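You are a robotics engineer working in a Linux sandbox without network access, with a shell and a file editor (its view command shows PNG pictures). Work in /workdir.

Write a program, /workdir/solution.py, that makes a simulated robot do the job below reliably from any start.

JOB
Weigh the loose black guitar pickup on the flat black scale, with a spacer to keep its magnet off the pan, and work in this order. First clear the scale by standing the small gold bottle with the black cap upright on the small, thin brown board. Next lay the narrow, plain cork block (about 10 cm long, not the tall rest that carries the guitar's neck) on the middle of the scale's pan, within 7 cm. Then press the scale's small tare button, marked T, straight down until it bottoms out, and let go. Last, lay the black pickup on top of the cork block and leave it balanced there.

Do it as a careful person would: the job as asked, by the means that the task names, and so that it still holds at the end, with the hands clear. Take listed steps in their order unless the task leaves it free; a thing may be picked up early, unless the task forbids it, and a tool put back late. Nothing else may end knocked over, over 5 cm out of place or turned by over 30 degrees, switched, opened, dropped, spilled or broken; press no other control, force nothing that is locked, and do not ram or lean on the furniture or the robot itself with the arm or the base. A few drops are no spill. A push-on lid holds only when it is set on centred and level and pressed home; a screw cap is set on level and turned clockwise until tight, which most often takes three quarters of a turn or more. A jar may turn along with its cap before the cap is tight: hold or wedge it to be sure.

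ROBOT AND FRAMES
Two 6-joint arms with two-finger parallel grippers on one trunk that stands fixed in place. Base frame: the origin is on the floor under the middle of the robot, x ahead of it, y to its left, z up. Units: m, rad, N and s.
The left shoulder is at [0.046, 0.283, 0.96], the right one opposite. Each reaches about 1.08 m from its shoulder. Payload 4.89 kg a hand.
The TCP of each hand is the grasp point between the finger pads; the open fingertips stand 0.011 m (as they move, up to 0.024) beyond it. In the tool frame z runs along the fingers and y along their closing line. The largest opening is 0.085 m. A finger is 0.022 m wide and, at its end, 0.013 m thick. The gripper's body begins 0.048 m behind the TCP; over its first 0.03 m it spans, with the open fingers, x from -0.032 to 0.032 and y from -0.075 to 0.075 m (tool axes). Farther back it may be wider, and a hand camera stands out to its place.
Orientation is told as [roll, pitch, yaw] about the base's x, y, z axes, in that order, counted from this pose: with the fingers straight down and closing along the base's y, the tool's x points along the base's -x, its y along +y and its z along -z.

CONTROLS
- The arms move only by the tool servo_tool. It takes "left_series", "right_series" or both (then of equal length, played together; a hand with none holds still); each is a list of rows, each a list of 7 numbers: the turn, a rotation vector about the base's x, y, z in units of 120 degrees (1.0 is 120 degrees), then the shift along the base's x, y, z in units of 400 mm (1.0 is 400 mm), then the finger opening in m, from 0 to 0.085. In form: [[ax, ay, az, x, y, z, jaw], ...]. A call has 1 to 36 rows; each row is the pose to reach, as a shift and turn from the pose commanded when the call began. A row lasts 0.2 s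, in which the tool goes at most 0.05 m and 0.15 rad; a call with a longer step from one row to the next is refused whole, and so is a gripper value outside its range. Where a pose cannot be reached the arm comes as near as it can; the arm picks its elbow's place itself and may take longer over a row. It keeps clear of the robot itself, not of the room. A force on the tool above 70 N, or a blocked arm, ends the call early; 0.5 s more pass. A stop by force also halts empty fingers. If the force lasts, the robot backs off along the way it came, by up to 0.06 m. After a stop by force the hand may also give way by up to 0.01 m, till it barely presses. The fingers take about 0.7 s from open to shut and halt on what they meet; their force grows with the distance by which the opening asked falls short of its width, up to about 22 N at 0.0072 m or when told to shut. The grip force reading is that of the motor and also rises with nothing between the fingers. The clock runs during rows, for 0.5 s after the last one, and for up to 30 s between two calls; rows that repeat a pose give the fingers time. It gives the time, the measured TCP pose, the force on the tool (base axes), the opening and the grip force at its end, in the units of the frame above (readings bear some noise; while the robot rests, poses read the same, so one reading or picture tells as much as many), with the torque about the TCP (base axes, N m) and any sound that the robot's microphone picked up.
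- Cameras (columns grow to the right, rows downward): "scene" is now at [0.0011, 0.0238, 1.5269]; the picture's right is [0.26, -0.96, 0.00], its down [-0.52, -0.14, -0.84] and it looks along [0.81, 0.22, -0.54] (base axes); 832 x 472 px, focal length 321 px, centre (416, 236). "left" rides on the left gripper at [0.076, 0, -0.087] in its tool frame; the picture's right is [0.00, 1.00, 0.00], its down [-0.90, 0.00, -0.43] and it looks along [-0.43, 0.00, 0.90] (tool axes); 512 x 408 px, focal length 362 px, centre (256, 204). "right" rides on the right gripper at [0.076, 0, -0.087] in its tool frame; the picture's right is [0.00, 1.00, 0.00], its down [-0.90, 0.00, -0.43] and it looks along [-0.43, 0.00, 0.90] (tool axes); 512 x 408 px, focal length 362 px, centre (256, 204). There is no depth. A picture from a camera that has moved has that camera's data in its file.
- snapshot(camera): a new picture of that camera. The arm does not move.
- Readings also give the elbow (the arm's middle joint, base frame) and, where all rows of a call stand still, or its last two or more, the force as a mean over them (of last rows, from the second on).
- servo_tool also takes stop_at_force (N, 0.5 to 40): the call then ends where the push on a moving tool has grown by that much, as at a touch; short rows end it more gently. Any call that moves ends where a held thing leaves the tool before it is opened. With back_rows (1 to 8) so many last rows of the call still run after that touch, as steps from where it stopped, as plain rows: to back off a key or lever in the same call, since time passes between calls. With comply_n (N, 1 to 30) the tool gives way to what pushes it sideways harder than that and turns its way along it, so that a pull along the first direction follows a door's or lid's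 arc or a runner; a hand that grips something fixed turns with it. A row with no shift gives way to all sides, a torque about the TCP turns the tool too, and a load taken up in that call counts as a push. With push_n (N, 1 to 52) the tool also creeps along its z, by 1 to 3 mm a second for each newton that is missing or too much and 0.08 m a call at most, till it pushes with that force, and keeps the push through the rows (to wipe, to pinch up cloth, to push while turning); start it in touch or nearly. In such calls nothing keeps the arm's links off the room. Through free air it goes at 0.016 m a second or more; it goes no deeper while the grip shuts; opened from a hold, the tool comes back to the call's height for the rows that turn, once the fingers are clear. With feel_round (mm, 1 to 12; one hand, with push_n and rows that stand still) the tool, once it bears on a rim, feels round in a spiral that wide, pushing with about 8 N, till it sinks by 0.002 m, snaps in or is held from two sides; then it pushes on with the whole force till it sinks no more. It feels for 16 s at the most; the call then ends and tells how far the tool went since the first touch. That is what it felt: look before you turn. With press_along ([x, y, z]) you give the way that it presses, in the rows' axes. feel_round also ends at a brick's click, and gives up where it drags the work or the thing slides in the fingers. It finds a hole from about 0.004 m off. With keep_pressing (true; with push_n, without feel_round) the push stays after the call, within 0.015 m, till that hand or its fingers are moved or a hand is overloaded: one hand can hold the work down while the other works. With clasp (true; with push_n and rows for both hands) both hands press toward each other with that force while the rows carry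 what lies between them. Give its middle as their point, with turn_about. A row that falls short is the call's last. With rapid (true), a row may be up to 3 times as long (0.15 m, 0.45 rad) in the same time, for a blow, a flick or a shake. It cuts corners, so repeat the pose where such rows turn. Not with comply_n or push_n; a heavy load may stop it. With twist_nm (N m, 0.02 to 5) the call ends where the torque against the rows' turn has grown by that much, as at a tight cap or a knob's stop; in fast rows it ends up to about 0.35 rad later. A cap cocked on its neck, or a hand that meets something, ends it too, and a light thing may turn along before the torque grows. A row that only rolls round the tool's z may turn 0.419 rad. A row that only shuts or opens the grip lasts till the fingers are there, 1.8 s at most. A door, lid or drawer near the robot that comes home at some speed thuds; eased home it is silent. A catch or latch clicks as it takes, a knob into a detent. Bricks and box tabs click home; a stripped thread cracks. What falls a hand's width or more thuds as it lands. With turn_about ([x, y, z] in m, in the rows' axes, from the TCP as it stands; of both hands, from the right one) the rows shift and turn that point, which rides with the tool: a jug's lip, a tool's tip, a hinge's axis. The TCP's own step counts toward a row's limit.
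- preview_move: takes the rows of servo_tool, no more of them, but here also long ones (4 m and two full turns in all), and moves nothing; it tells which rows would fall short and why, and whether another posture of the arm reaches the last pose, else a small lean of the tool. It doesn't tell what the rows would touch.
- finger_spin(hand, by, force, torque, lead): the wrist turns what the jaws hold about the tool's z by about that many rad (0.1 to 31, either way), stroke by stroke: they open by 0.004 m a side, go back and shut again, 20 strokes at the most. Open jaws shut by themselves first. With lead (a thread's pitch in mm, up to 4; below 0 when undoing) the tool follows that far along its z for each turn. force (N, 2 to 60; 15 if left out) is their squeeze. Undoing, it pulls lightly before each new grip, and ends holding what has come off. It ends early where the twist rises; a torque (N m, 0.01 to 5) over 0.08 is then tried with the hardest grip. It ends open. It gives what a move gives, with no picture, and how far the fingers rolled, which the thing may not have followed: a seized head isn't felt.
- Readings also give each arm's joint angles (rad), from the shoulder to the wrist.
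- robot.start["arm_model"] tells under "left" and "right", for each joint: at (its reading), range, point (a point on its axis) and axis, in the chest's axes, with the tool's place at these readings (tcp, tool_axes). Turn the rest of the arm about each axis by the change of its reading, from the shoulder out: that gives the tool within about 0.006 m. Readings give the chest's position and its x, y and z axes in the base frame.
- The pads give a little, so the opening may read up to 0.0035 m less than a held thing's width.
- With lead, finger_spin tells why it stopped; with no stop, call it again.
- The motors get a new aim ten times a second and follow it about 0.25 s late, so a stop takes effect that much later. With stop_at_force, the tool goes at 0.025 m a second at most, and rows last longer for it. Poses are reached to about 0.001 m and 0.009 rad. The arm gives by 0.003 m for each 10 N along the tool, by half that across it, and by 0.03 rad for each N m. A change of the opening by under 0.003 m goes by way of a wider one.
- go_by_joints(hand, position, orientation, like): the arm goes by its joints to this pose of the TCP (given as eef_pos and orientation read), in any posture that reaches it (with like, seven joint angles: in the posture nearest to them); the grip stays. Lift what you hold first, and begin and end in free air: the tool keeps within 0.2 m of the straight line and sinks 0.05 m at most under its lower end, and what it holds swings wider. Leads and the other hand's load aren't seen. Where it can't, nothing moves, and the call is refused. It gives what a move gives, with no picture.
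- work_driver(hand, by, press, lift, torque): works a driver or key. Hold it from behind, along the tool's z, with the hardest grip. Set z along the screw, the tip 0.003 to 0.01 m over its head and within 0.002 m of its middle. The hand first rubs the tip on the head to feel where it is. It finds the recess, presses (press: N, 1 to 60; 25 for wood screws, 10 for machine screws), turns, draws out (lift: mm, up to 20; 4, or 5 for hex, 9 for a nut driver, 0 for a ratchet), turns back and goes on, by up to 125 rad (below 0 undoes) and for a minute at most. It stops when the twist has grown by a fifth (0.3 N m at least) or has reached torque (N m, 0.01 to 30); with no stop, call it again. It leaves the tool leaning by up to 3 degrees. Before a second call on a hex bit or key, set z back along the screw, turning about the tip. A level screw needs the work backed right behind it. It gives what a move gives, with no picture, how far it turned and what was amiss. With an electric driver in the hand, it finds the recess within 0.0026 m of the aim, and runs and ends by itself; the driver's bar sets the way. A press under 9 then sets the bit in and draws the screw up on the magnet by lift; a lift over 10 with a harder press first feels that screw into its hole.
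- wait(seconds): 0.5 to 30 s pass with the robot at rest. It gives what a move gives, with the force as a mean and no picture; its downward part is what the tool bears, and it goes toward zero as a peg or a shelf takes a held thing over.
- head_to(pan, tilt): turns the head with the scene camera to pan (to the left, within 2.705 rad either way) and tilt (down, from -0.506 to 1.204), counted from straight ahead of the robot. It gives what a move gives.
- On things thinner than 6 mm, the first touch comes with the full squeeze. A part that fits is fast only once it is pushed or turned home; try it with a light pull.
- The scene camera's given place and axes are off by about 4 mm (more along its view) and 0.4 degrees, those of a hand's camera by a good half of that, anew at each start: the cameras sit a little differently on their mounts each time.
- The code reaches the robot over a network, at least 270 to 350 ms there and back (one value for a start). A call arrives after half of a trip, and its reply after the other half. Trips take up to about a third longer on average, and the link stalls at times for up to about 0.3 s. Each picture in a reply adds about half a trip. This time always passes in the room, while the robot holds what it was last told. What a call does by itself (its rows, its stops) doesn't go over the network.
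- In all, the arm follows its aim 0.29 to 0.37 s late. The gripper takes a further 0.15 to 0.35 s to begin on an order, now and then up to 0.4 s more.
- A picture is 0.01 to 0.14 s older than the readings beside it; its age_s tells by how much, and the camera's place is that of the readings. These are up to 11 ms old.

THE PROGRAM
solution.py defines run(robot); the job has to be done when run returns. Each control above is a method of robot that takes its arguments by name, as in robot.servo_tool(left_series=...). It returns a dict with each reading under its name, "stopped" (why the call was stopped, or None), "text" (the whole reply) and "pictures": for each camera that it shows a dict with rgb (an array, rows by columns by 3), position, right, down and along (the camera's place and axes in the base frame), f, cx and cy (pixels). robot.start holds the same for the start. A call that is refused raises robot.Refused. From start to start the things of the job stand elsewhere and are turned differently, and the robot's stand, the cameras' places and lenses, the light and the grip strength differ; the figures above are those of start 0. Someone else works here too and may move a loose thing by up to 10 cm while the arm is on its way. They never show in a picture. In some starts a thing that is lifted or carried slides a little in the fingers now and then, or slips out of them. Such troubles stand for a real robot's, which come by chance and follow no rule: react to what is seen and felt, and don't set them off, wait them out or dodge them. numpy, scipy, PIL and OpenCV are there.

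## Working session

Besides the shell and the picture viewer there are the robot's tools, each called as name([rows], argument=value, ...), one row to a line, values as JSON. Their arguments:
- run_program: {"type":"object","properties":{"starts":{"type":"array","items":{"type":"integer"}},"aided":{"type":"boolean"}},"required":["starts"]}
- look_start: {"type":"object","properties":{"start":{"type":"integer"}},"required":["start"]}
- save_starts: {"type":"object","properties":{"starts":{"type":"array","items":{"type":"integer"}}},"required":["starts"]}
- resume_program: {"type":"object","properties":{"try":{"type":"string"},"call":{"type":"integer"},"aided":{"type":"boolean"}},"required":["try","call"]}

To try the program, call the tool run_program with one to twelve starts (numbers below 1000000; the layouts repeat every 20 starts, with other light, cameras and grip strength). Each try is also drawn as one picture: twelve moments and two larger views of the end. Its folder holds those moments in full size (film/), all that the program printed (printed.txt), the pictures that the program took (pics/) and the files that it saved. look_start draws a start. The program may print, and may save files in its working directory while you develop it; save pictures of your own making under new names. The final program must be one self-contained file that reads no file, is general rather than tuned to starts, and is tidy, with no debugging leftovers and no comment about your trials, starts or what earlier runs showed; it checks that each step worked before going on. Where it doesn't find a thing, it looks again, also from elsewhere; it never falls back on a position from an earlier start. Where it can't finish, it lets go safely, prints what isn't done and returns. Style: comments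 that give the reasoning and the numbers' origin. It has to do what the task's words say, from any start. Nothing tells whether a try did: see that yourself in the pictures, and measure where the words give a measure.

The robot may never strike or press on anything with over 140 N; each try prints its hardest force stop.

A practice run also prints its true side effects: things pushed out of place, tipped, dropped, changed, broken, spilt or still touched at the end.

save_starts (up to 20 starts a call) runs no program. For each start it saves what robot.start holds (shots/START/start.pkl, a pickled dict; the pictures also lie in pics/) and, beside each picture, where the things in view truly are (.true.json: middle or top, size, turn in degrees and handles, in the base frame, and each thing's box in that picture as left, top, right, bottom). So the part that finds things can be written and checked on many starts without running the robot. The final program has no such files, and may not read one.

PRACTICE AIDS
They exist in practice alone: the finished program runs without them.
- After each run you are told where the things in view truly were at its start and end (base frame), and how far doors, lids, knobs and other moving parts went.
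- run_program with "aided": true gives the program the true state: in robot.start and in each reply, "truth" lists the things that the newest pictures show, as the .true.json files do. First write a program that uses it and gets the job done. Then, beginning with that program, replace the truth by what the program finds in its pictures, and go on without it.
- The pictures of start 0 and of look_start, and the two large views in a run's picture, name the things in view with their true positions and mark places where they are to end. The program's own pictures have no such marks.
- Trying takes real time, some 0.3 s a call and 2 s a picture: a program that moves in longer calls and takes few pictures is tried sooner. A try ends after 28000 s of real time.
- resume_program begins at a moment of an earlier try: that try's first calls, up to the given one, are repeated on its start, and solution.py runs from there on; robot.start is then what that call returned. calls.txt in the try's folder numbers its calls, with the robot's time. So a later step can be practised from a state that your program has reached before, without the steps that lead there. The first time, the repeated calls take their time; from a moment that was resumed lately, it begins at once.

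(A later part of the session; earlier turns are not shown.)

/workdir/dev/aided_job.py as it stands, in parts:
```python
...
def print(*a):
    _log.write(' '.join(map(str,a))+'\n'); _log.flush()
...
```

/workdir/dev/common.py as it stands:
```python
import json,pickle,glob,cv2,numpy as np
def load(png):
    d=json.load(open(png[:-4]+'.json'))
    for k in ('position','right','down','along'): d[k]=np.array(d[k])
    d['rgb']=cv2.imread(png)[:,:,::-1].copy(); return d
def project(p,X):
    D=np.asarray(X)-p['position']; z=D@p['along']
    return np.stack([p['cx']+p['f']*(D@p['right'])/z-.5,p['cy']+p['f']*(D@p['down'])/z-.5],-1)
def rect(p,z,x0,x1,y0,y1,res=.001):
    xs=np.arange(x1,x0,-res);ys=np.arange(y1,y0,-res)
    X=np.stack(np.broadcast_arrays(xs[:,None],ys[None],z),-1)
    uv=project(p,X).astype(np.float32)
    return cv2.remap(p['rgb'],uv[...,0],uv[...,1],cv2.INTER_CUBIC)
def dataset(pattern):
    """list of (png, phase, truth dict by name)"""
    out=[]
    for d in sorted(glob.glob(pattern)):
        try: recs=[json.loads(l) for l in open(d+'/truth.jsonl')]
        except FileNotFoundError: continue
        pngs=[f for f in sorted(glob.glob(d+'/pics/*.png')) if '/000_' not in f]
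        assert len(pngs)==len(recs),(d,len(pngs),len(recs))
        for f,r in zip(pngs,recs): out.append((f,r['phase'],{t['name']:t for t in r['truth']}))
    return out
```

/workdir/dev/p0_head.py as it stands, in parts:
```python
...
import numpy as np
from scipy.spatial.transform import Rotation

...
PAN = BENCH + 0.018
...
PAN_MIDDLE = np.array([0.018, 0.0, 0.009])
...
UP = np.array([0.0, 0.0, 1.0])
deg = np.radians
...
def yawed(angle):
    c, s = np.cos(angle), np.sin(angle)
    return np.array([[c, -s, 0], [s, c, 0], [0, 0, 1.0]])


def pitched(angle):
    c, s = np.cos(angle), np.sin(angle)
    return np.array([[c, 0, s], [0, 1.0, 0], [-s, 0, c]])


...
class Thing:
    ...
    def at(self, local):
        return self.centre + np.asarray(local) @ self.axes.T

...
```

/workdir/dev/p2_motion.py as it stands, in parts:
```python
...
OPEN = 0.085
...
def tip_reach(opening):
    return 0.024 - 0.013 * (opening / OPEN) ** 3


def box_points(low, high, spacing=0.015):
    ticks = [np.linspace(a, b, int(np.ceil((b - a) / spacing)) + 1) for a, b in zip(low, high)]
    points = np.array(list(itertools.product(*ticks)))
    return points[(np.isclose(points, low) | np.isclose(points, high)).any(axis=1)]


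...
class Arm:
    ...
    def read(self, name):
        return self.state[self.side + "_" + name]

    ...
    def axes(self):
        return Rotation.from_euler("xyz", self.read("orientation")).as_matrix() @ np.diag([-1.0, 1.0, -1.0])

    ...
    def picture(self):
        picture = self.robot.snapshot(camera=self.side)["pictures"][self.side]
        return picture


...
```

View /workdir/dev/m1.png

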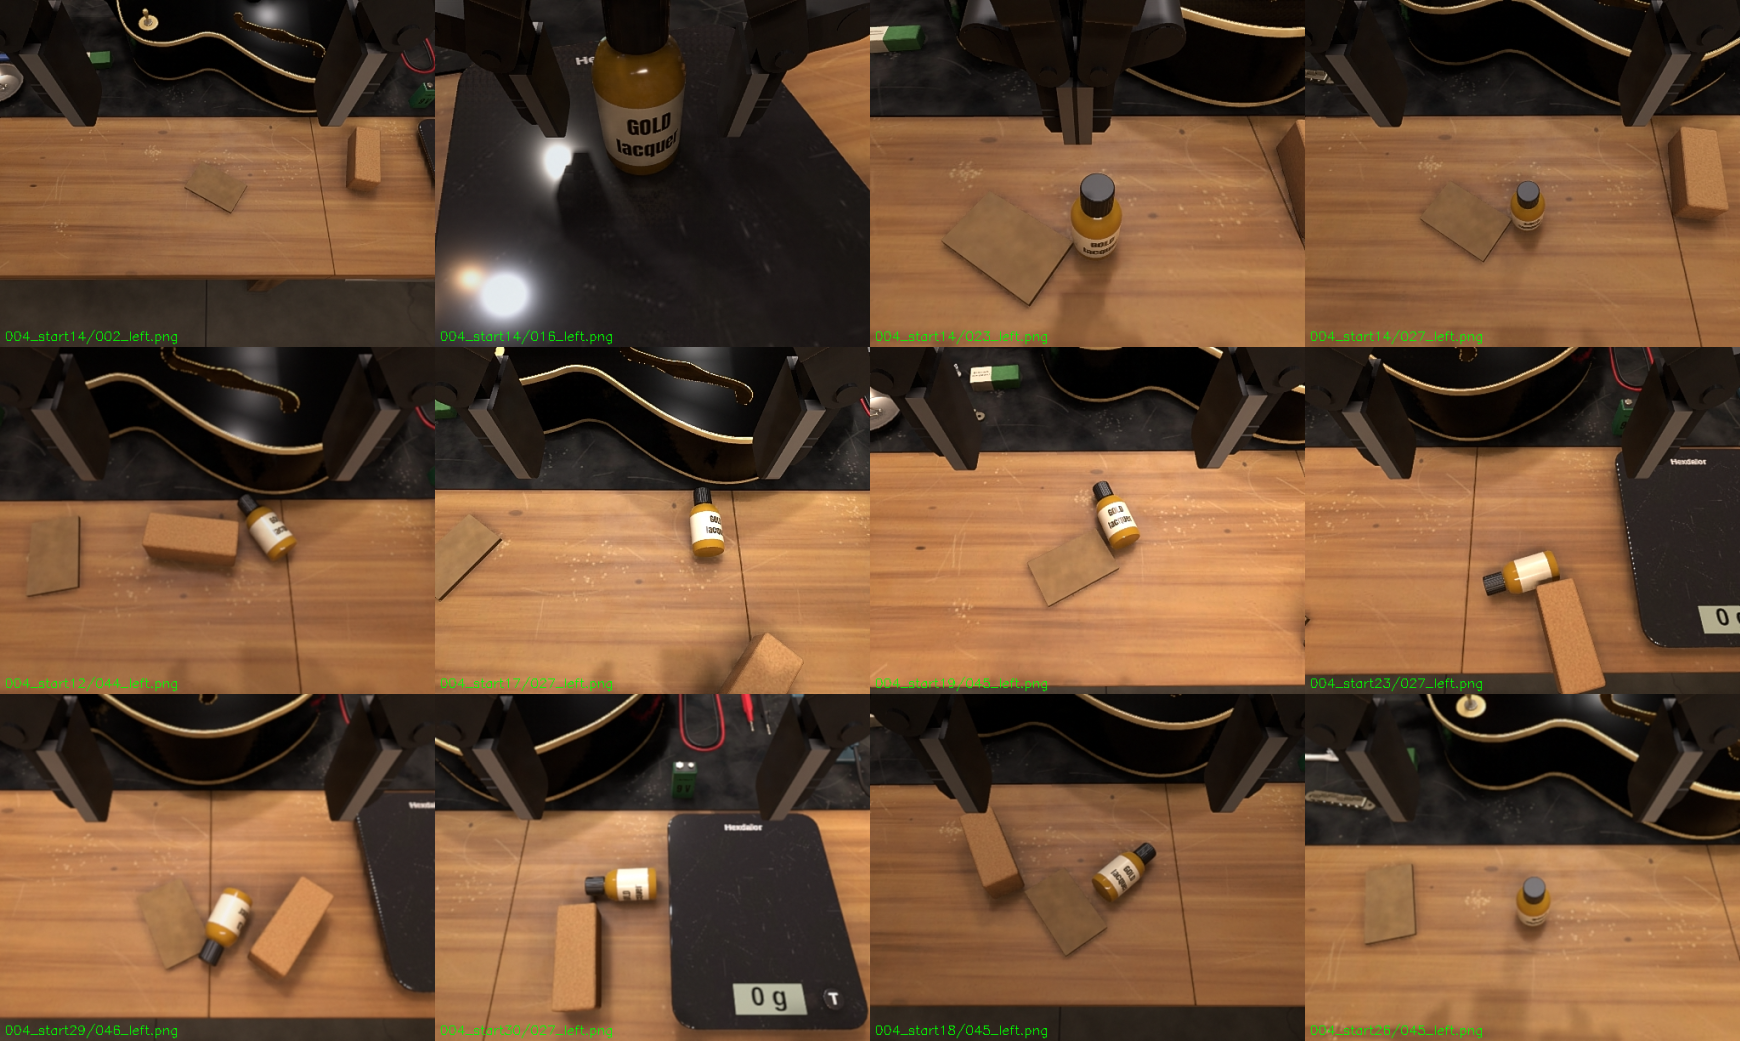

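```bash
cd /workdir && grep -h -B3 -A2 "left the tool\|leaves the tool\|held thing" runs/00[34]*/log.txt runs/003*/printed.txt | cut -c1-200 | head -60
cat > dev/t1.py <<'E'
import sys; sys.path.insert(0,'dev')
from common import *
D=dataset('runs/003_*')
ims=[]
for f,ph,t in D:
    if ph in('pickup pre','pickup at','pickup over','pickup after') and len(ims)<12:
        im=cv2.imread(f)[::-1,::-1]; im=(255*(im/255.)**.7).astype(np.uint8); ims.append(im[:, 60:452])
cv2.imwrite('dev/m1.png',np.vstack([np.hstack(ims[i:i+4]) for i in (0,4,8)]))
E
python3 dev/t1.py
```

```text
   pickup hover right 223.1 4 [0.8349, -0.3009, 0.9202] [-0.002, -0.002, -0.077] F [0.4, -0.3, 0.0] w 0.0708  
   pickup pre right 226.1 5 [0.8334, -0.3006, 0.8864] [0.005, -0.002, -0.07] F [0.6, -0.1, -0.1] w 0.0708  
   pickup at right 229.2 2 [0.8334, -0.3006, 0.8867] [0.003, -0.002, -0.07] F [-0.7, -0.7, 0.7] w 0.0408  
   pickup carry right 232.5 19 [0.8305, -0.1566, 0.9265] [0.0, 0.0, -0.028] F [0.9, -0.4, -1.1] w 0.0002 stopped in row 13 (right hand): the held thing left the tool; the comm 
      truth pickup [ 0.837 -0.211  0.87 ] 3.0 0
DROPPED pickup
--
   pickup hover right 98.6 4 [0.7147, -0.4172, 0.9207] [0.0, -0.004, -0.648] F [-0.1, -0.1, 0.2] w 0.0712  
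   pickup pre right 101.8 5 [0.7132, -0.4151, 0.8877] [0.0, -0.003, -0.639] F [1.7, 1.0, 0.4] w 0.0712  
   pickup at right 104.3 2 [0.7132, -0.4153, 0.8879] [0.0, -0.003, -0.639] F [0.4, -0.3, 0.6] w 0.0409  
   pickup carry right 108.4 24 [0.7527, -0.2271, 0.9223] [-0.002, 0.002, -0.253] F [0.2, -0.7, 0.2] w 0.0001 stopped in row 16 (right hand): the held thing left the tool; the comm 
      truth pickup [ 0.744 -0.28   0.87 ] -21.0 0
DROPPED pickup
--
   pickup hover right 95.7 4 [0.7703, -0.4392, 0.9151] [-0.003, 0.0, 0.053] F [-0.4, -0.5, -0.3] w 0.0708  
   pickup pre right 98.5 4 [0.7706, -0.442, 0.8876] [0.005, 0.0, 0.052] F [0.1, -0.7, 0.0] w 0.0708  
   pickup at right 101.6 2 [0.7706, -0.4419, 0.8877] [0.005, 0.0, 0.052] F [1.0, 0.1, 0.0] w 0.0407  
   pickup carry right 104.9 28 [0.774, -0.2996, 0.9055] [0.002, 0.002, 0.033] F [0.4, -0.6, 0.2] w 0.0001 stopped in row 12 (right hand): the held thing left the tool; the comm 
      truth pickup [ 0.772 -0.361  0.87 ] -178.0 0
DROPPED pickup
```

View /workdir/dev/m1.png

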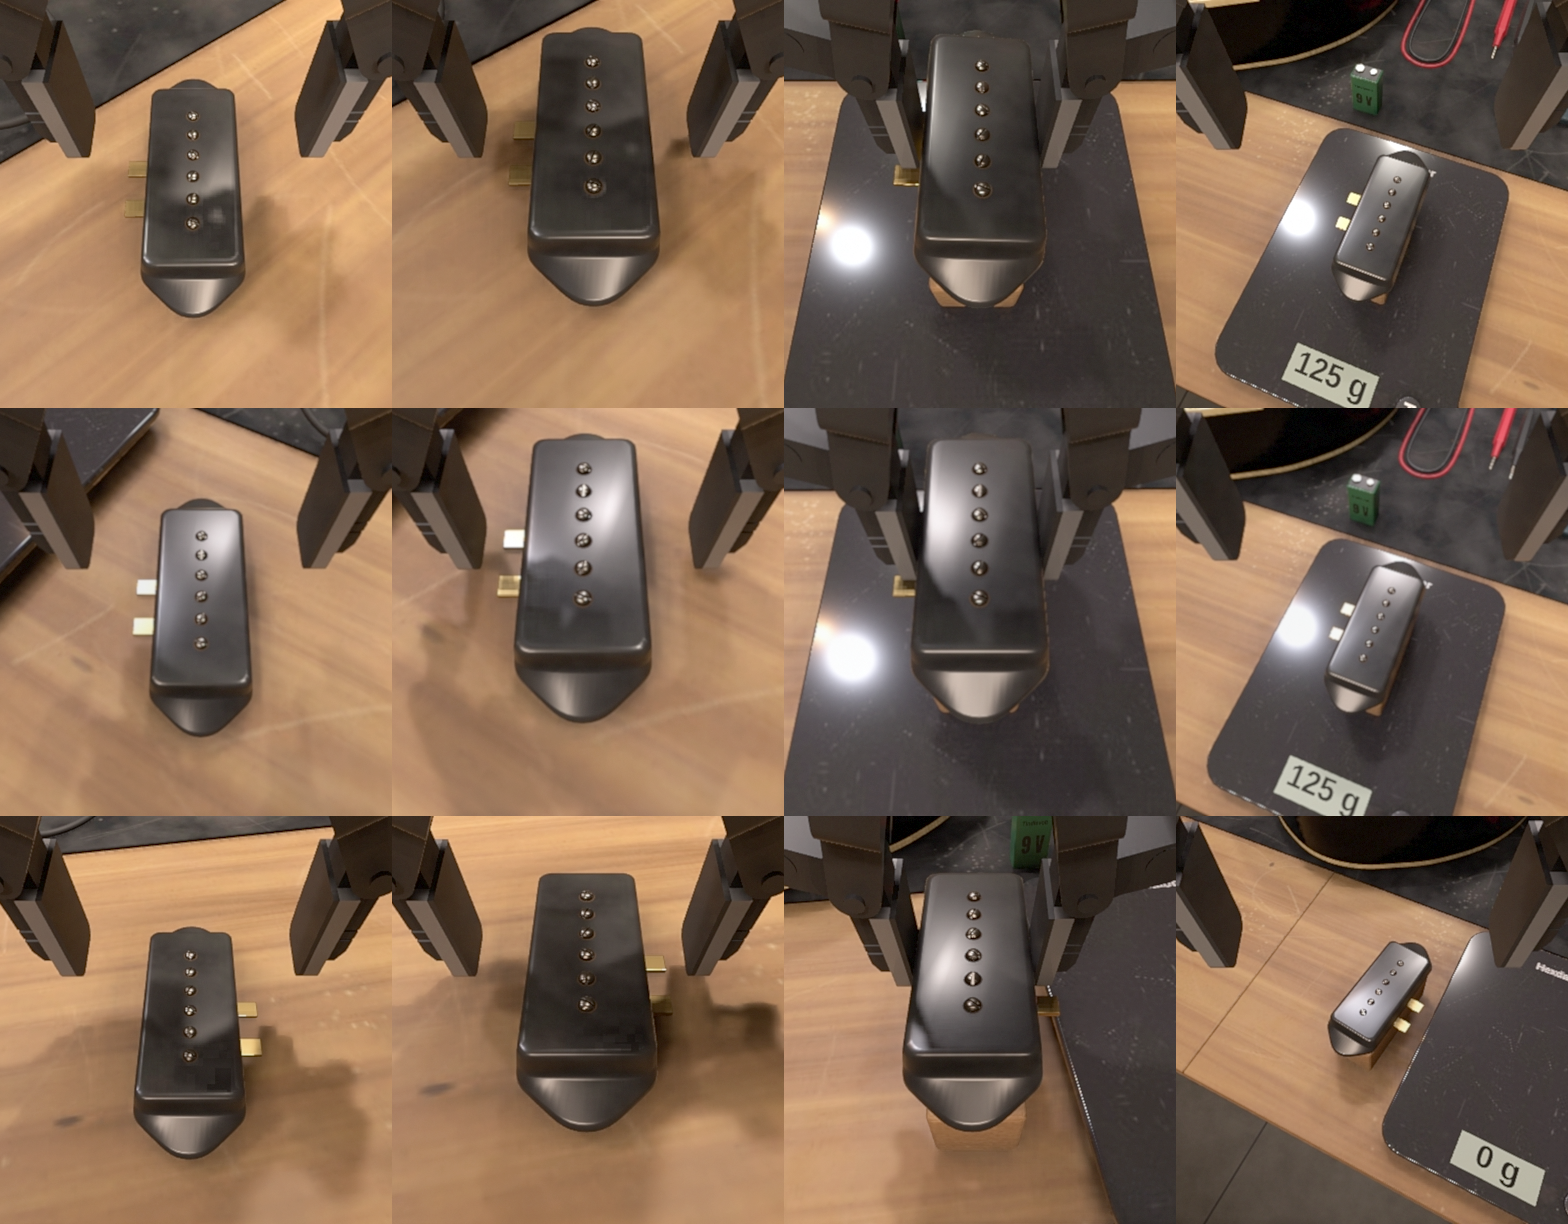

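```bash
cd /workdir && cat > dev/p1_vision.py <<'E'


# ---------------------------------------------------------------- seeing

BINS = 12
COLOURS = ("dark", "display", "gold", "label", "wood", "board", "not board", "speck")


class Model:
    def __init__(self, parts, patches, shortest, spacing):
        samples = []
        for corners in parts:
            hull = ConvexHull(corners)
            for i, j in itertools.combinations(range(len(hull.simplices)), 2):
                ends = hull.points[np.intersect1d(hull.simplices[i], hull.simplices[j])]
                one, other = hull.equations[[i, j], :3]
                if len(ends) == 2 and one @ other < 0.99 and np.linalg.norm(ends[1] - ends[0]) > shortest:
                    count = max(2, round(np.linalg.norm(ends[1] - ends[0]) / spacing))
                    stride = (ends[1] - ends[0]) / count
                    samples += [(ends[0] + stride * (0.1 * count + 0.8 * (k + 0.5)), stride, one, other, i * 1000 + j)
                                for k in range(count)]
        *self.edge, names = (np.array(column, np.float32) for column in zip(*samples))
        self.sharp = (self.edge[2] * self.edge[3]).sum(axis=1) < 0.5
        self.edge_groups = (names[:, None] == np.unique(names)).astype(np.float32)
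        self.patch = [np.array([p[k] for p in patches], np.float32) for k in (1, 2)]
        self.colour = np.array([COLOURS.index(p[0]) for p in patches])
        self.patch_groups = (self.colour[:, None] == np.unique(self.colour)).astype(np.float32)


def corners(x, y, *heights):
    return list(itertools.product((-x, x), (-y, y), heights))


def ring(radius, z, count=12):
    return [np.array([radius * np.cos(a), radius * np.sin(a), z]) for a in np.arange(count) * 2 * np.pi / count]


def flat(colour, xs, ys, z):
    return [(colour, (x, y, z), UP) for x in xs for y in ys]


def round_patches(colour, radius, z, slope=0.0):
    return [(colour, p, (p[0] / radius, p[1] / radius, slope)) for p in ring(radius, z)]


MODELS = {
    "scale": Model([corners(0.110, 0.085, 0.009, -0.009)],
                   flat("dark", (-0.095, -0.03, 0.03, 0.095), (-0.072, 0.072), 0.009)
                   + flat("display", (-0.097, -0.075), (-0.028, 0.0, 0.028), 0.009), 0.03, 0.025),
    "board": Model([corners(0.0455, 0.0355, 0.003, -0.003)],
                   flat("board", (-0.036, 0, 0.036), (-0.026, 0, 0.026), 0.003)
                   + flat("not board", (-0.056, 0.056), (-0.022, 0, 0.022), -0.003)
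                   + flat("not board", (-0.03, 0, 0.03), (-0.046, 0.046), -0.003), 0.03, 0.016),
    "cork": Model([corners(0.0445, 0.0178, 0.0185, -0.0185)],
                  flat("wood", (-0.036, -0.012, 0.012, 0.036), (-0.011, 0.011), 0.019), 0.03, 0.014),
    "pickup": Model([corners(0.0395, 0.0185, 0.009) + corners(0.042, 0.020, -0.009) + corners(0.0565, 0.005, -0.009)],
                    flat("dark", (-0.033, -0.011, 0.011, 0.033), (-0.013, 0.013), 0.009)
                    + flat("dark", (-0.049, 0.049), (0,), -0.005)
                    + flat("speck", np.linspace(-0.026, 0.026, 6), (0,), 0.010), 0.015, 0.014),
    "bottle": Model([ring(0.016, -0.035, 8) + ring(0.016, 0.008, 8), ring(0.0095, 0.022, 8) + ring(0.0095, 0.036, 8)],
                    round_patches("gold", 0.016, 0.002) + round_patches("gold", 0.0135, 0.013, 0.8)
                    + round_patches("label", 0.016, -0.008) + round_patches("label", 0.016, -0.027)
                    + round_patches("dark", 0.0095, 0.029), 0.01, 0.02),
}


def blurred(image, sigma):
    return cv2.GaussianBlur(image, (0, 0), sigma)


def step_up(value, low, high):
    return np.clip((value - low) / (high - low), 0, 1)


class View:
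    def __init__(self, picture, hidden=()):
        self.position = np.array(picture["position"])
        self.axes = np.column_stack([picture[k] for k in ("right", "down", "along")])
        distance = (self.position[2] - PAN - 0.02) / max(0.5, -self.axes[2, 2])
        zoom = min(1.0, distance / picture["f"] / 0.0006)
        rgb = cv2.resize(np.asarray(picture["rgb"], np.float32), None, fx=zoom, fy=zoom, interpolation=cv2.INTER_AREA)
        self.f, self.middle = picture["f"] * zoom, np.array([picture["cx"], picture["cy"]]) * zoom - 0.5
        self.per_metre = self.f / distance
        self.free = np.zeros(rgb.shape[:2], np.uint8)
        self.free[3:-3, 3:-3] = 1
        for points in hidden:
            self.free = self.without(self.free, points, 10 * zoom)
        red, green, blue = cv2.split(np.log(blurred(rgb, 0.8) + 6))
        light, redness, yellowness = (red + green + blue) / 3, red - green, green - blue
        self.edges = self.edge_maps(light, 4 * redness, 1.5 * yellowness)
        self.colours = self.colour_maps(light, redness, yellowness)
        self.levels = {}

    def pixels(self, points):
        local = (np.asarray(points) - self.position) @ self.axes
        return self.middle + self.f * local[..., :2] / np.maximum(local[..., 2:], 0.01)

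    def without(self, free, points, margin):
        outline = cv2.convexHull(np.round(self.pixels(points)).astype(np.int32))
        free = cv2.fillConvexPoly(free.copy(), outline, 0)
        return cv2.polylines(free, [outline], True, 0, int(2 * margin + 1))

    @staticmethod
    def edge_maps(*channels):
        slopes = [(cv2.Sobel(c, -1, 1, 0) / 8, cv2.Sobel(c, -1, 0, 1) / 8) for c in channels]
        xx, xy, yy = (blurred(sum(s[i] * s[j] for s in slopes), 0.7) for i, j in ((0, 0), (0, 1), (1, 1)))
        turns = np.arange(BINS) * np.pi / BINS
        along = np.sqrt(np.abs([xx * c * c + 2 * xy * c * s + yy * s * s for c, s in zip(np.cos(turns), np.sin(turns))]))
        across = np.roll(along, BINS // 2, axis=0)
        strength = np.maximum(across - 1.5 * along, 0)
        return (strength / (strength + K0 + K1*across)).astype(np.float32)*(1+K1)

    def colour_maps(self, light, redness, yellowness):
        wood = (redness > 0.2) & (yellowness > 0.2) & (light > 3.6)
        wood_light, wood_red, wood_yellow = ((np.median(c[wood]) if wood.mean() > 0.03 else usual) for c, usual
                                             in ((light, 4.76), (redness, 0.37), (yellowness, 0.44)))
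        glow, red, yellow = light - wood_light, blurred(redness, 1) - wood_red, blurred(yellowness, 1) - wood_yellow
        woody = step_up(red, -0.2, -0.12) * step_up(yellow, -0.25, -0.15) * step_up(yellow, 0.45, 0.3)
        small = [cv2.resize(c, (64, 51), interpolation=cv2.INTER_AREA) for c in (woody * red, woody)]
        sums = [blurred(c, 0.06 * self.per_metre * 64 / red.shape[1]) for c in small]
        around = cv2.resize(sums[0] / (sums[1] + 1e-3), red.shape[::-1])
        board = woody * step_up(around - red, 0.005, 0.04)
        grey = step_up(red, -0.08, -0.16) * step_up(yellow, -0.1, -0.22)
        pole = max(1.0, 0.0012 * self.per_metre)
        speck = blurred(np.abs(light - blurred(light, 2 * pole)) + np.abs(yellowness - blurred(yellowness, 2 * pole)), pole)
        maps = {"dark": grey * (1 - 0.4 * step_up(glow, -0.4, 0.0)),
                "display": grey * step_up(glow, -0.5, -0.1),
                "gold": step_up(yellow, 0.2, 0.5),
                "label": step_up(red, -0.02, -0.08) * step_up(yellow, 0.1, 0.0) * step_up(blurred(glow, pole), -1.5, -0.9),
                "wood": woody, "board": board, "not board": 1 - board, "speck": step_up(speck, 0.0, 0.15)}
        return np.array([maps[name] for name in COLOURS], np.float32)

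    def level(self, slack):
        if slack not in self.levels:
            radius = slack * self.per_metre
            disc = cv2.getStructuringElement(cv2.MORPH_ELLIPSE, (2 * round(radius) + 1,) * 2)
            self.levels[slack] = [np.array([blurred(cv2.dilate(m, disc), 0.4 + radius / 2) for m in self.edges]),
                                  np.array([blurred(m, 0.4 + radius / 2) for m in self.colours])]
        return self.levels[slack]

    def scores(self, model, centres, axes, slack, free):
        edges, colours = self.level(slack)
        turn = (self.axes.T @ axes).astype(np.float32)
        shift = ((centres - self.position) @ self.axes).astype(np.float32).T[..., None]

        def turned(vectors):
            return np.moveaxis(turn @ vectors.T, -2, 0)

        def placed(points):
            x, y, z = place = turned(points) + shift
            scale = np.float32(self.f) / np.maximum(z, np.float32(0.01))
            column = np.clip(x * scale + np.float32(self.middle[0] + 0.5), 0, free.shape[1] - 1).astype(np.int32)
            row = np.clip(y * scale + np.float32(self.middle[1] + 0.5), 0, free.shape[0] - 1).astype(np.int32)
            return place, row * free.shape[1] + column

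        def facing(normals, place):
            x, y, z = turned(normals)
            return x * place[0] + y * place[1] + z * place[2] < 0

        def agreement(evidence, weight, groups):
            return (np.sqrt(((evidence * weight) @ groups) * (weight @ groups)).sum(axis=1) / (weight.sum(axis=1) + 1e-6)) ** 2

        place, pixel = placed(model.edge[0])
        dx, dy, dz = turned(model.edge[1])
        right, down = dx - place[0] * dz / place[2], dy - place[1] * dz / place[2]
        direction = (np.arctan2(down, right) * np.float32(BINS / np.pi) + np.float32(BINS + 0.5)).astype(np.int32) % BINS
        one, other = facing(model.edge[2], place), facing(model.edge[3], place)
        length = np.sqrt(right * right + down * down) * ((one ^ other) | (one & model.sharp))
        seen = length * free.take(pixel)
        shape = agreement(edges.take(direction * free.size + pixel), seen, model.edge_groups)
        share = seen.sum(axis=1) / length.sum(axis=1)

        place, pixel = placed(model.patch[0])
        seen = (facing(model.patch[1], place) * free.take(pixel)).astype(np.float32)
        seen /= (seen @ model.patch_groups + 2) @ model.patch_groups.T
        colour = agreement(colours.take(model.colour * free.size + pixel), seen, model.patch_groups)
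        self.parts = shape, colour, share
        return shape * colour * np.minimum(1, share / 0.7) ** 0.7
E
sed -i 's/^from scipy.spatial.transform import Rotation/from scipy.spatial import ConvexHull\nfrom scipy.spatial.transform import Rotation/' dev/p0_head.py
cat > dev/vt.py <<'E'
import sys,time,os; sys.path.insert(0,'dev')
from common import *
src=''.join(open('dev/'+f).read() for f in ('p0_head.py','p1_vision.py','p2_motion.py'))
K0=float(os.environ.get('K0',.02));K1=float(os.environ.get('K1',0))
exec(compile(src,'sol','exec'))
NAMES={'gold touch-up bottle':'bottle','fibreboard offcut':'board','cork block':'cork','black spare pickup':'pickup','parts scale pan':'scale'}
GW={'bottle':.032,'cork':.036,'pickup':.0407}
def things(tr):
    T={}
    for n,t in tr.items():
        k=NAMES.get(n)
        if not k: continue
        c=np.array(t.get('centre',t.get('top'))); R=yawed(deg(t['yaw']))
        if k=='scale': R=yawed(deg(t['yaw']+90)); c=c-R@PAN_MIDDLE
        if k=='pickup': c=c+R@[0,0.005,0]
        if k=='bottle':
            cap=[x for x in tr.values() if x['name'].endswith('cap')]
            if cap: a=np.array(cap[0]['centre'])-c
            elif t['tilt']>45: a=yawed(deg(t['yaw']-90))[:,0]
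            else: a=UP
            a=a/np.linalg.norm(a)
            if t['tilt']<4: a=UP
            R=yawed(np.arctan2(a[1],a[0]))@pitched(np.arccos(a[2])); c=c+.005*a
        T[k]=Thing(k,c,R); T[k].raw=t
    return T
def tool_of(p):
    y=p['right']; z=-.43*p['down']+.9*p['along']; z/=np.linalg.norm(z); x=np.cross(y,z); A=np.column_stack([x,y,z])
    return p['position']-A@[.076,0,-.087],A
def finger_pts(op):
    inner,tip=op/2,tip_reach(op)
    f=np.vstack([box_points((-0.011, inner, tip - 0.030), (0.011, inner + 0.013, tip)),box_points((-0.015, inner, -0.048), (0.015, inner + 0.033, tip - 0.040))])
    return f,f*[1,-1,1]
def opening_of(ph):
    k,_,s=ph.partition(' ')
    if s in('pre','at'): return GW[k]+.03
    if s=='over': return GW[k]
    return OPEN
def view_of(f,ph):
    p=load(f); c,A=tool_of(p)
    return p,View(p,[c+x@A.T for x in finger_pts(opening_of(ph))])
def draw(p,t,im,col):
    m=MODELS[t.kind]
    for P in t.at(m.edge[0]):
        u,v=project(p,P); cv2.circle(im,(int(round(u)),int(round(v))),1,col,-1)
E
cat > dev/t2.py <<'E'
from vt import *
D=dataset('runs/003_start6')+dataset('runs/004_start19')
sel=[D[i] for i in (0,1,4,6,9,16,19)]+[d for d in D if d[1]=='bottle dropped'][-1:]
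rows=[]
for f,ph,tr in sel:
    t0=time.time(); p,v=view_of(f,ph); dt=time.time()-t0
    im=p['rgb'][:,:,::-1].copy(); T=things(tr)
    for t in T.values():
        draw(p,t,im,(0,255,0)); s=v.scores(MODELS[t.kind],t.centre[None],t.axes[None],.001,v.free); print(ph,t.kind,np.round(s,2),np.round(v.parts,2).T,round(dt,2))
    up=lambda x:cv2.resize((np.clip(x,0,1)*255).astype(np.uint8),(512,408))
    c=v.colours
    e=v.edges.max(0); e=np.dstack([e,e,np.maximum(e,.4*(1-v.free))])
    r=np.hstack([im[::-1,::-1],up(e)[::-1,::-1],up(np.dstack([c[0],c[3],c[2]]))[::-1,::-1],up(np.dstack([c[7]*c[0],c[5],c[4]*.6]))[::-1,::-1]]); rows.append(cv2.resize(r,None,fx=.62,fy=.62,interpolation=cv2.INTER_AREA))
cv2.imwrite('dev/m1.png',np.vstack(rows))
E
python3 dev/t2.py
```

```text
survey bottle [0.] [[0. 0. 0.]] 0.31
survey board [0.18] [[0.27 0.68 1.  ]] 0.31
survey cork [0.65] [[0.65 1.   0.7 ]] 0.31
survey scale [0.] [[0. 0. 0.]] 0.31
survey pickup [0.] [[0. 0. 0.]] 0.31
survey bottle [0.24] [[0.43 0.54 1.  ]] 0.19
survey board [0.] [[0. 0. 0.]] 0.19
survey cork [0.] [[0.76 0.   0.07]] 0.19
survey scale [0.41] [[0.77 0.53 0.85]] 0.19
survey pickup [0.6] [[0.85 0.7  1.  ]] 0.19
bottle pre bottle [0.33] [[0.68 0.48 1.  ]] 0.1
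bottle pre board [0.] [[0. 0. 0.]] 0.1
bottle pre cork [0.5] [[0.73 1.   0.4 ]] 0.1
bottle pre scale [0.49] [[0.63 0.94 0.54]] 0.1
bottle pre pickup [0.] [[0. 0. 0.]] 0.1
bottle over bottle [0.14] [[0.49 0.41 0.42]] 0.04
bottle over board [0.26] [[0.37 0.69 0.77]] 0.04
bottle over cork [0.] [[0. 0. 0.]] 0.04
bottle over scale [0.] [[0. 0. 0.]] 0.04
bottle over pickup [0.] [[0. 0. 0.]] 0.04
cork pre bottle [0.] [[0. 0. 0.]] 0.05
cork pre board [0.] [[0. 0. 0.]] 0.05
cork pre cork [0.73] [[0.73 1.   1.  ]] 0.05
cork pre scale [0.02] [[0.56 0.99 0.01]] 0.05
cork pre pickup [0.] [[0. 0. 0.]] 0.05
pickup pre bottle [0.] [[0. 0. 0.]] 0.04
pickup pre board [0.] [[0. 0. 0.]] 0.04
pickup pre cork [0.] [[0. 0. 0.]] 0.04
pickup pre scale [0.] [[0. 0. 0.]] 0.04
pickup pre pickup [0.87] [[0.91 0.95 1.  ]] 0.04
pickup dropped bottle [0.] [[0. 0. 0.]] 0.12
pickup dropped board [0.] [[0. 0. 0.]] 0.12
pickup dropped cork [0.5] [[0.5 1.  0.9]] 0.12
pickup dropped scale [0.43] [[0.71 0.61 0.74]] 0.12
pickup dropped pickup [0.76] [[0.9  0.85 1.  ]] 0.12
bottle dropped bottle [0.35] [[0.77 0.46 1.  ]] 0.16
bottle dropped board [0.15] [[0.26 0.59 1.  ]] 0.16
bottle dropped cork [0.] [[0. 0. 0.]] 0.16
bottle dropped scale [0.] [[0. 0. 0.]] 0.16
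bottle dropped pickup [0.] [[0. 0. 0.]] 0.16
```

View /workdir/dev/m1.png

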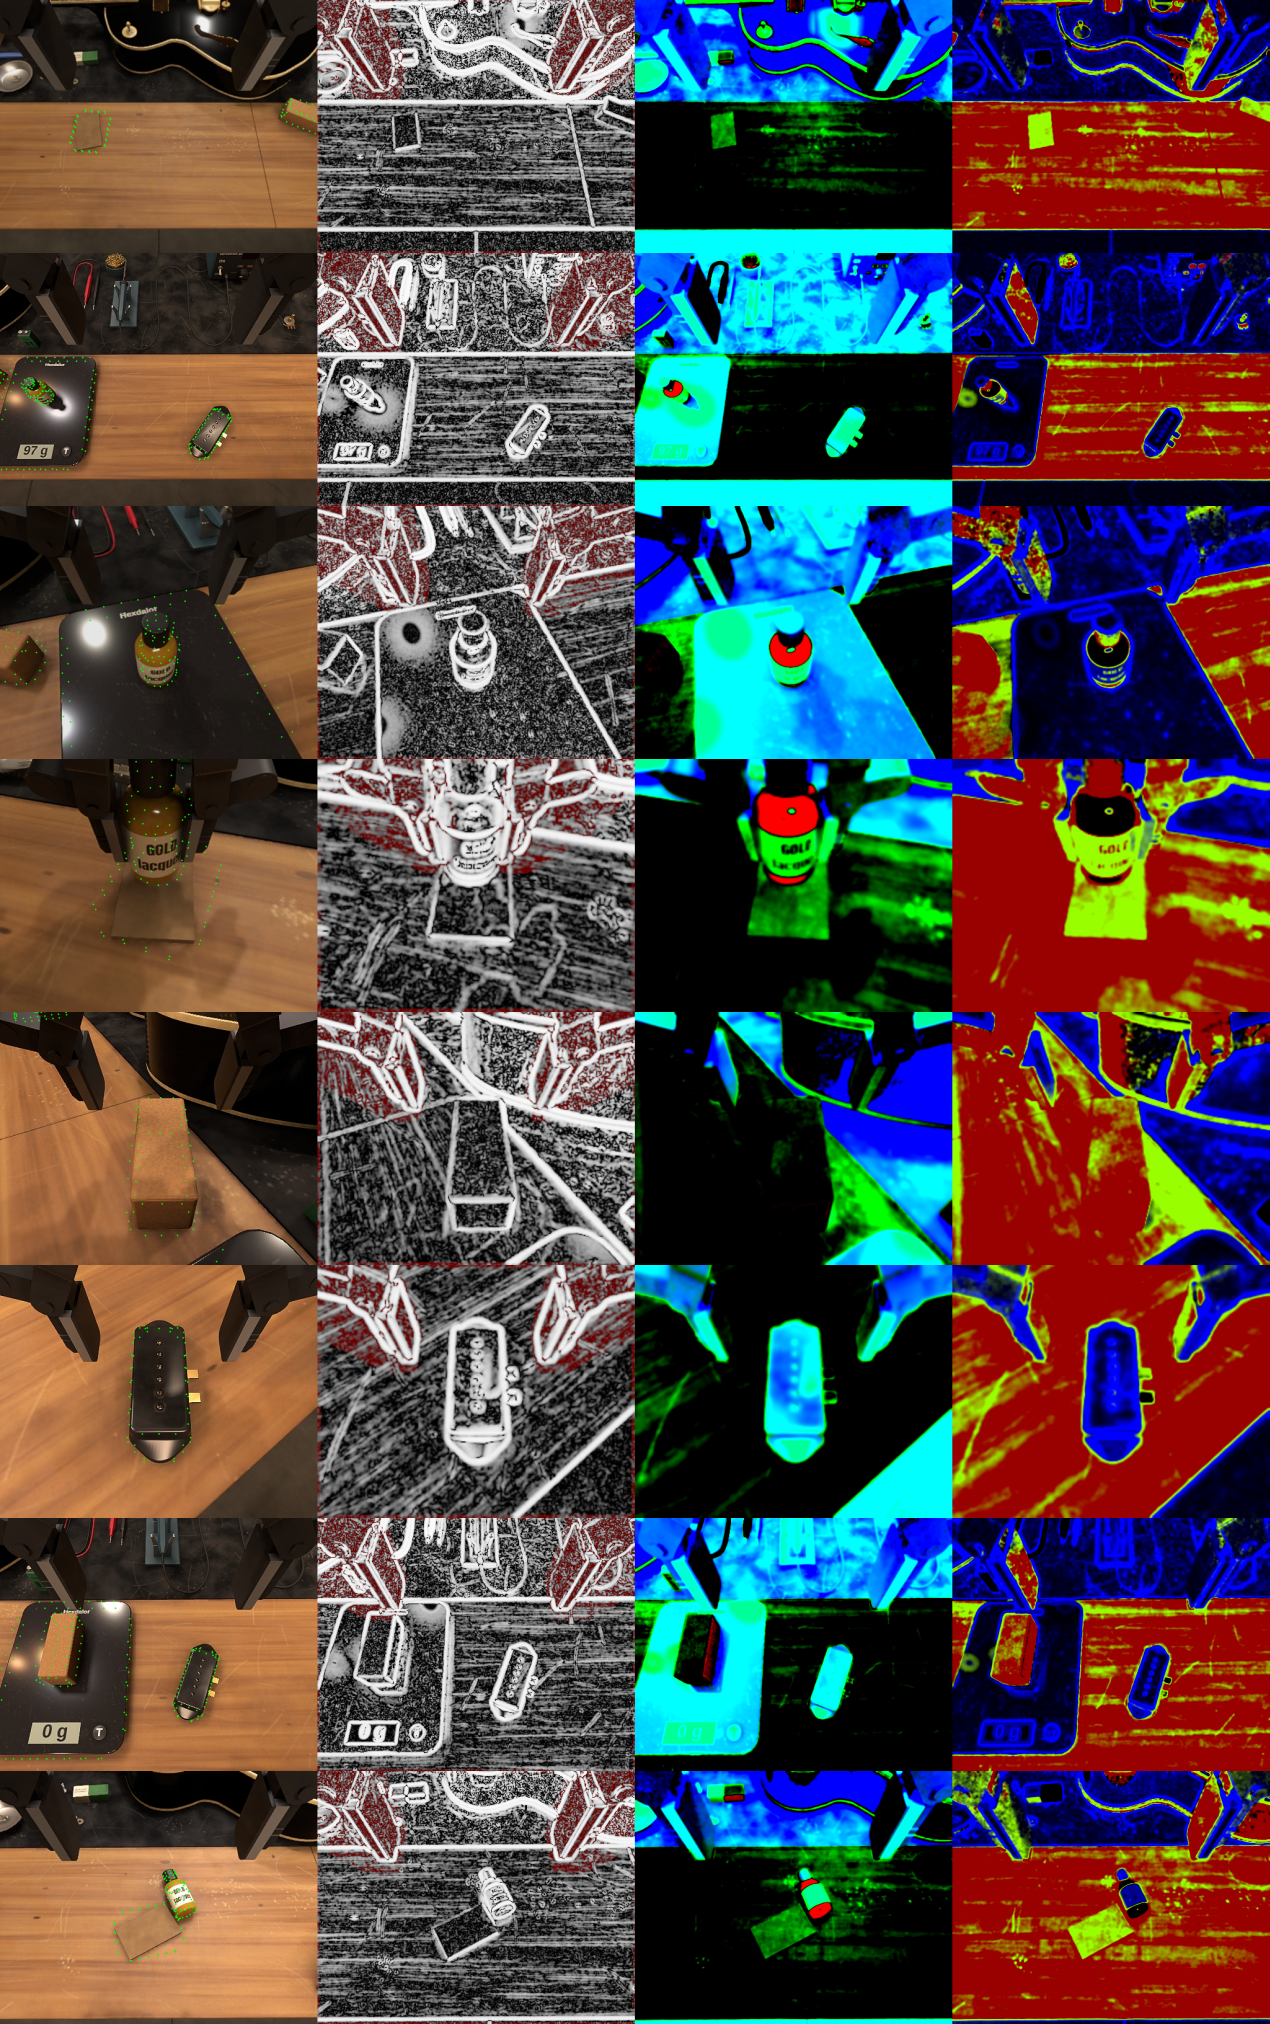

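```bash
cd /workdir && cat > dev/t3.py <<'E'
from vt import *
D=dataset('runs/003_*')+dataset('runs/004_*')
def avg(kind,z,phases,hx,hy,res,plane='xy',cond=lambda t:True):
    acc=[]
    for f,ph,tr in D:
        if ph not in phases: continue
        t=things(tr).get(kind)
        if t is None or not cond(t): continue
        p=load(f)
        xs=np.arange(-hx,hx,res)+res/2; ys=np.arange(hy,-hy,-res)-res/2
        if plane=='xy': X=t.at(np.stack(np.broadcast_arrays(xs[None],ys[:,None],z),-1))
        else:
            a=t.axes[:,2]; X=t.centre+[0,0,z]+xs[None,:,None]*a+ys[:,None,None]*np.cross(UP,a)
        uv=project(p,X).astype(np.float32)
        if uv.min()<0 or uv[...,0].max()>511 or uv[...,1].max()>407: continue
        acc.append(cv2.remap(p['rgb'],uv[...,0],uv[...,1],cv2.INTER_CUBIC).astype(float))
    print(kind,len(acc)); im=(255*(np.mean(acc,0)/255)**.7).astype(np.uint8)[:,:,::-1].copy()
    for x in np.arange(-.12,.121,.01):
        for y in np.arange(-.1,.101,.01):
            cv2.circle(im,(int((x+hx)/res),int((hy-y)/res)),2 if abs(x)+abs(y)<1e-6 else 1,(0,255,0),-1)
    return cv2.resize(im,(750,500))
a=avg('board',.003,('survey','bottle dropped'),.06,.04,.00016)
b=avg('scale',.009,('tare before','survey'),.135,.09,.00036)
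c=avg('pickup',.01,('pickup hover',),.066,.044,.000176)
d=avg('bottle',0.008,('bottle dropped',),.045,.03,.00012,'l',lambda t:t.lying)
cv2.imwrite('dev/m1.png',np.vstack([np.hstack([a,b]),np.hstack([c,d])]))
E
python3 dev/t3.py
```

```text
board 35
scale 43
pickup 41
bottle 9
```

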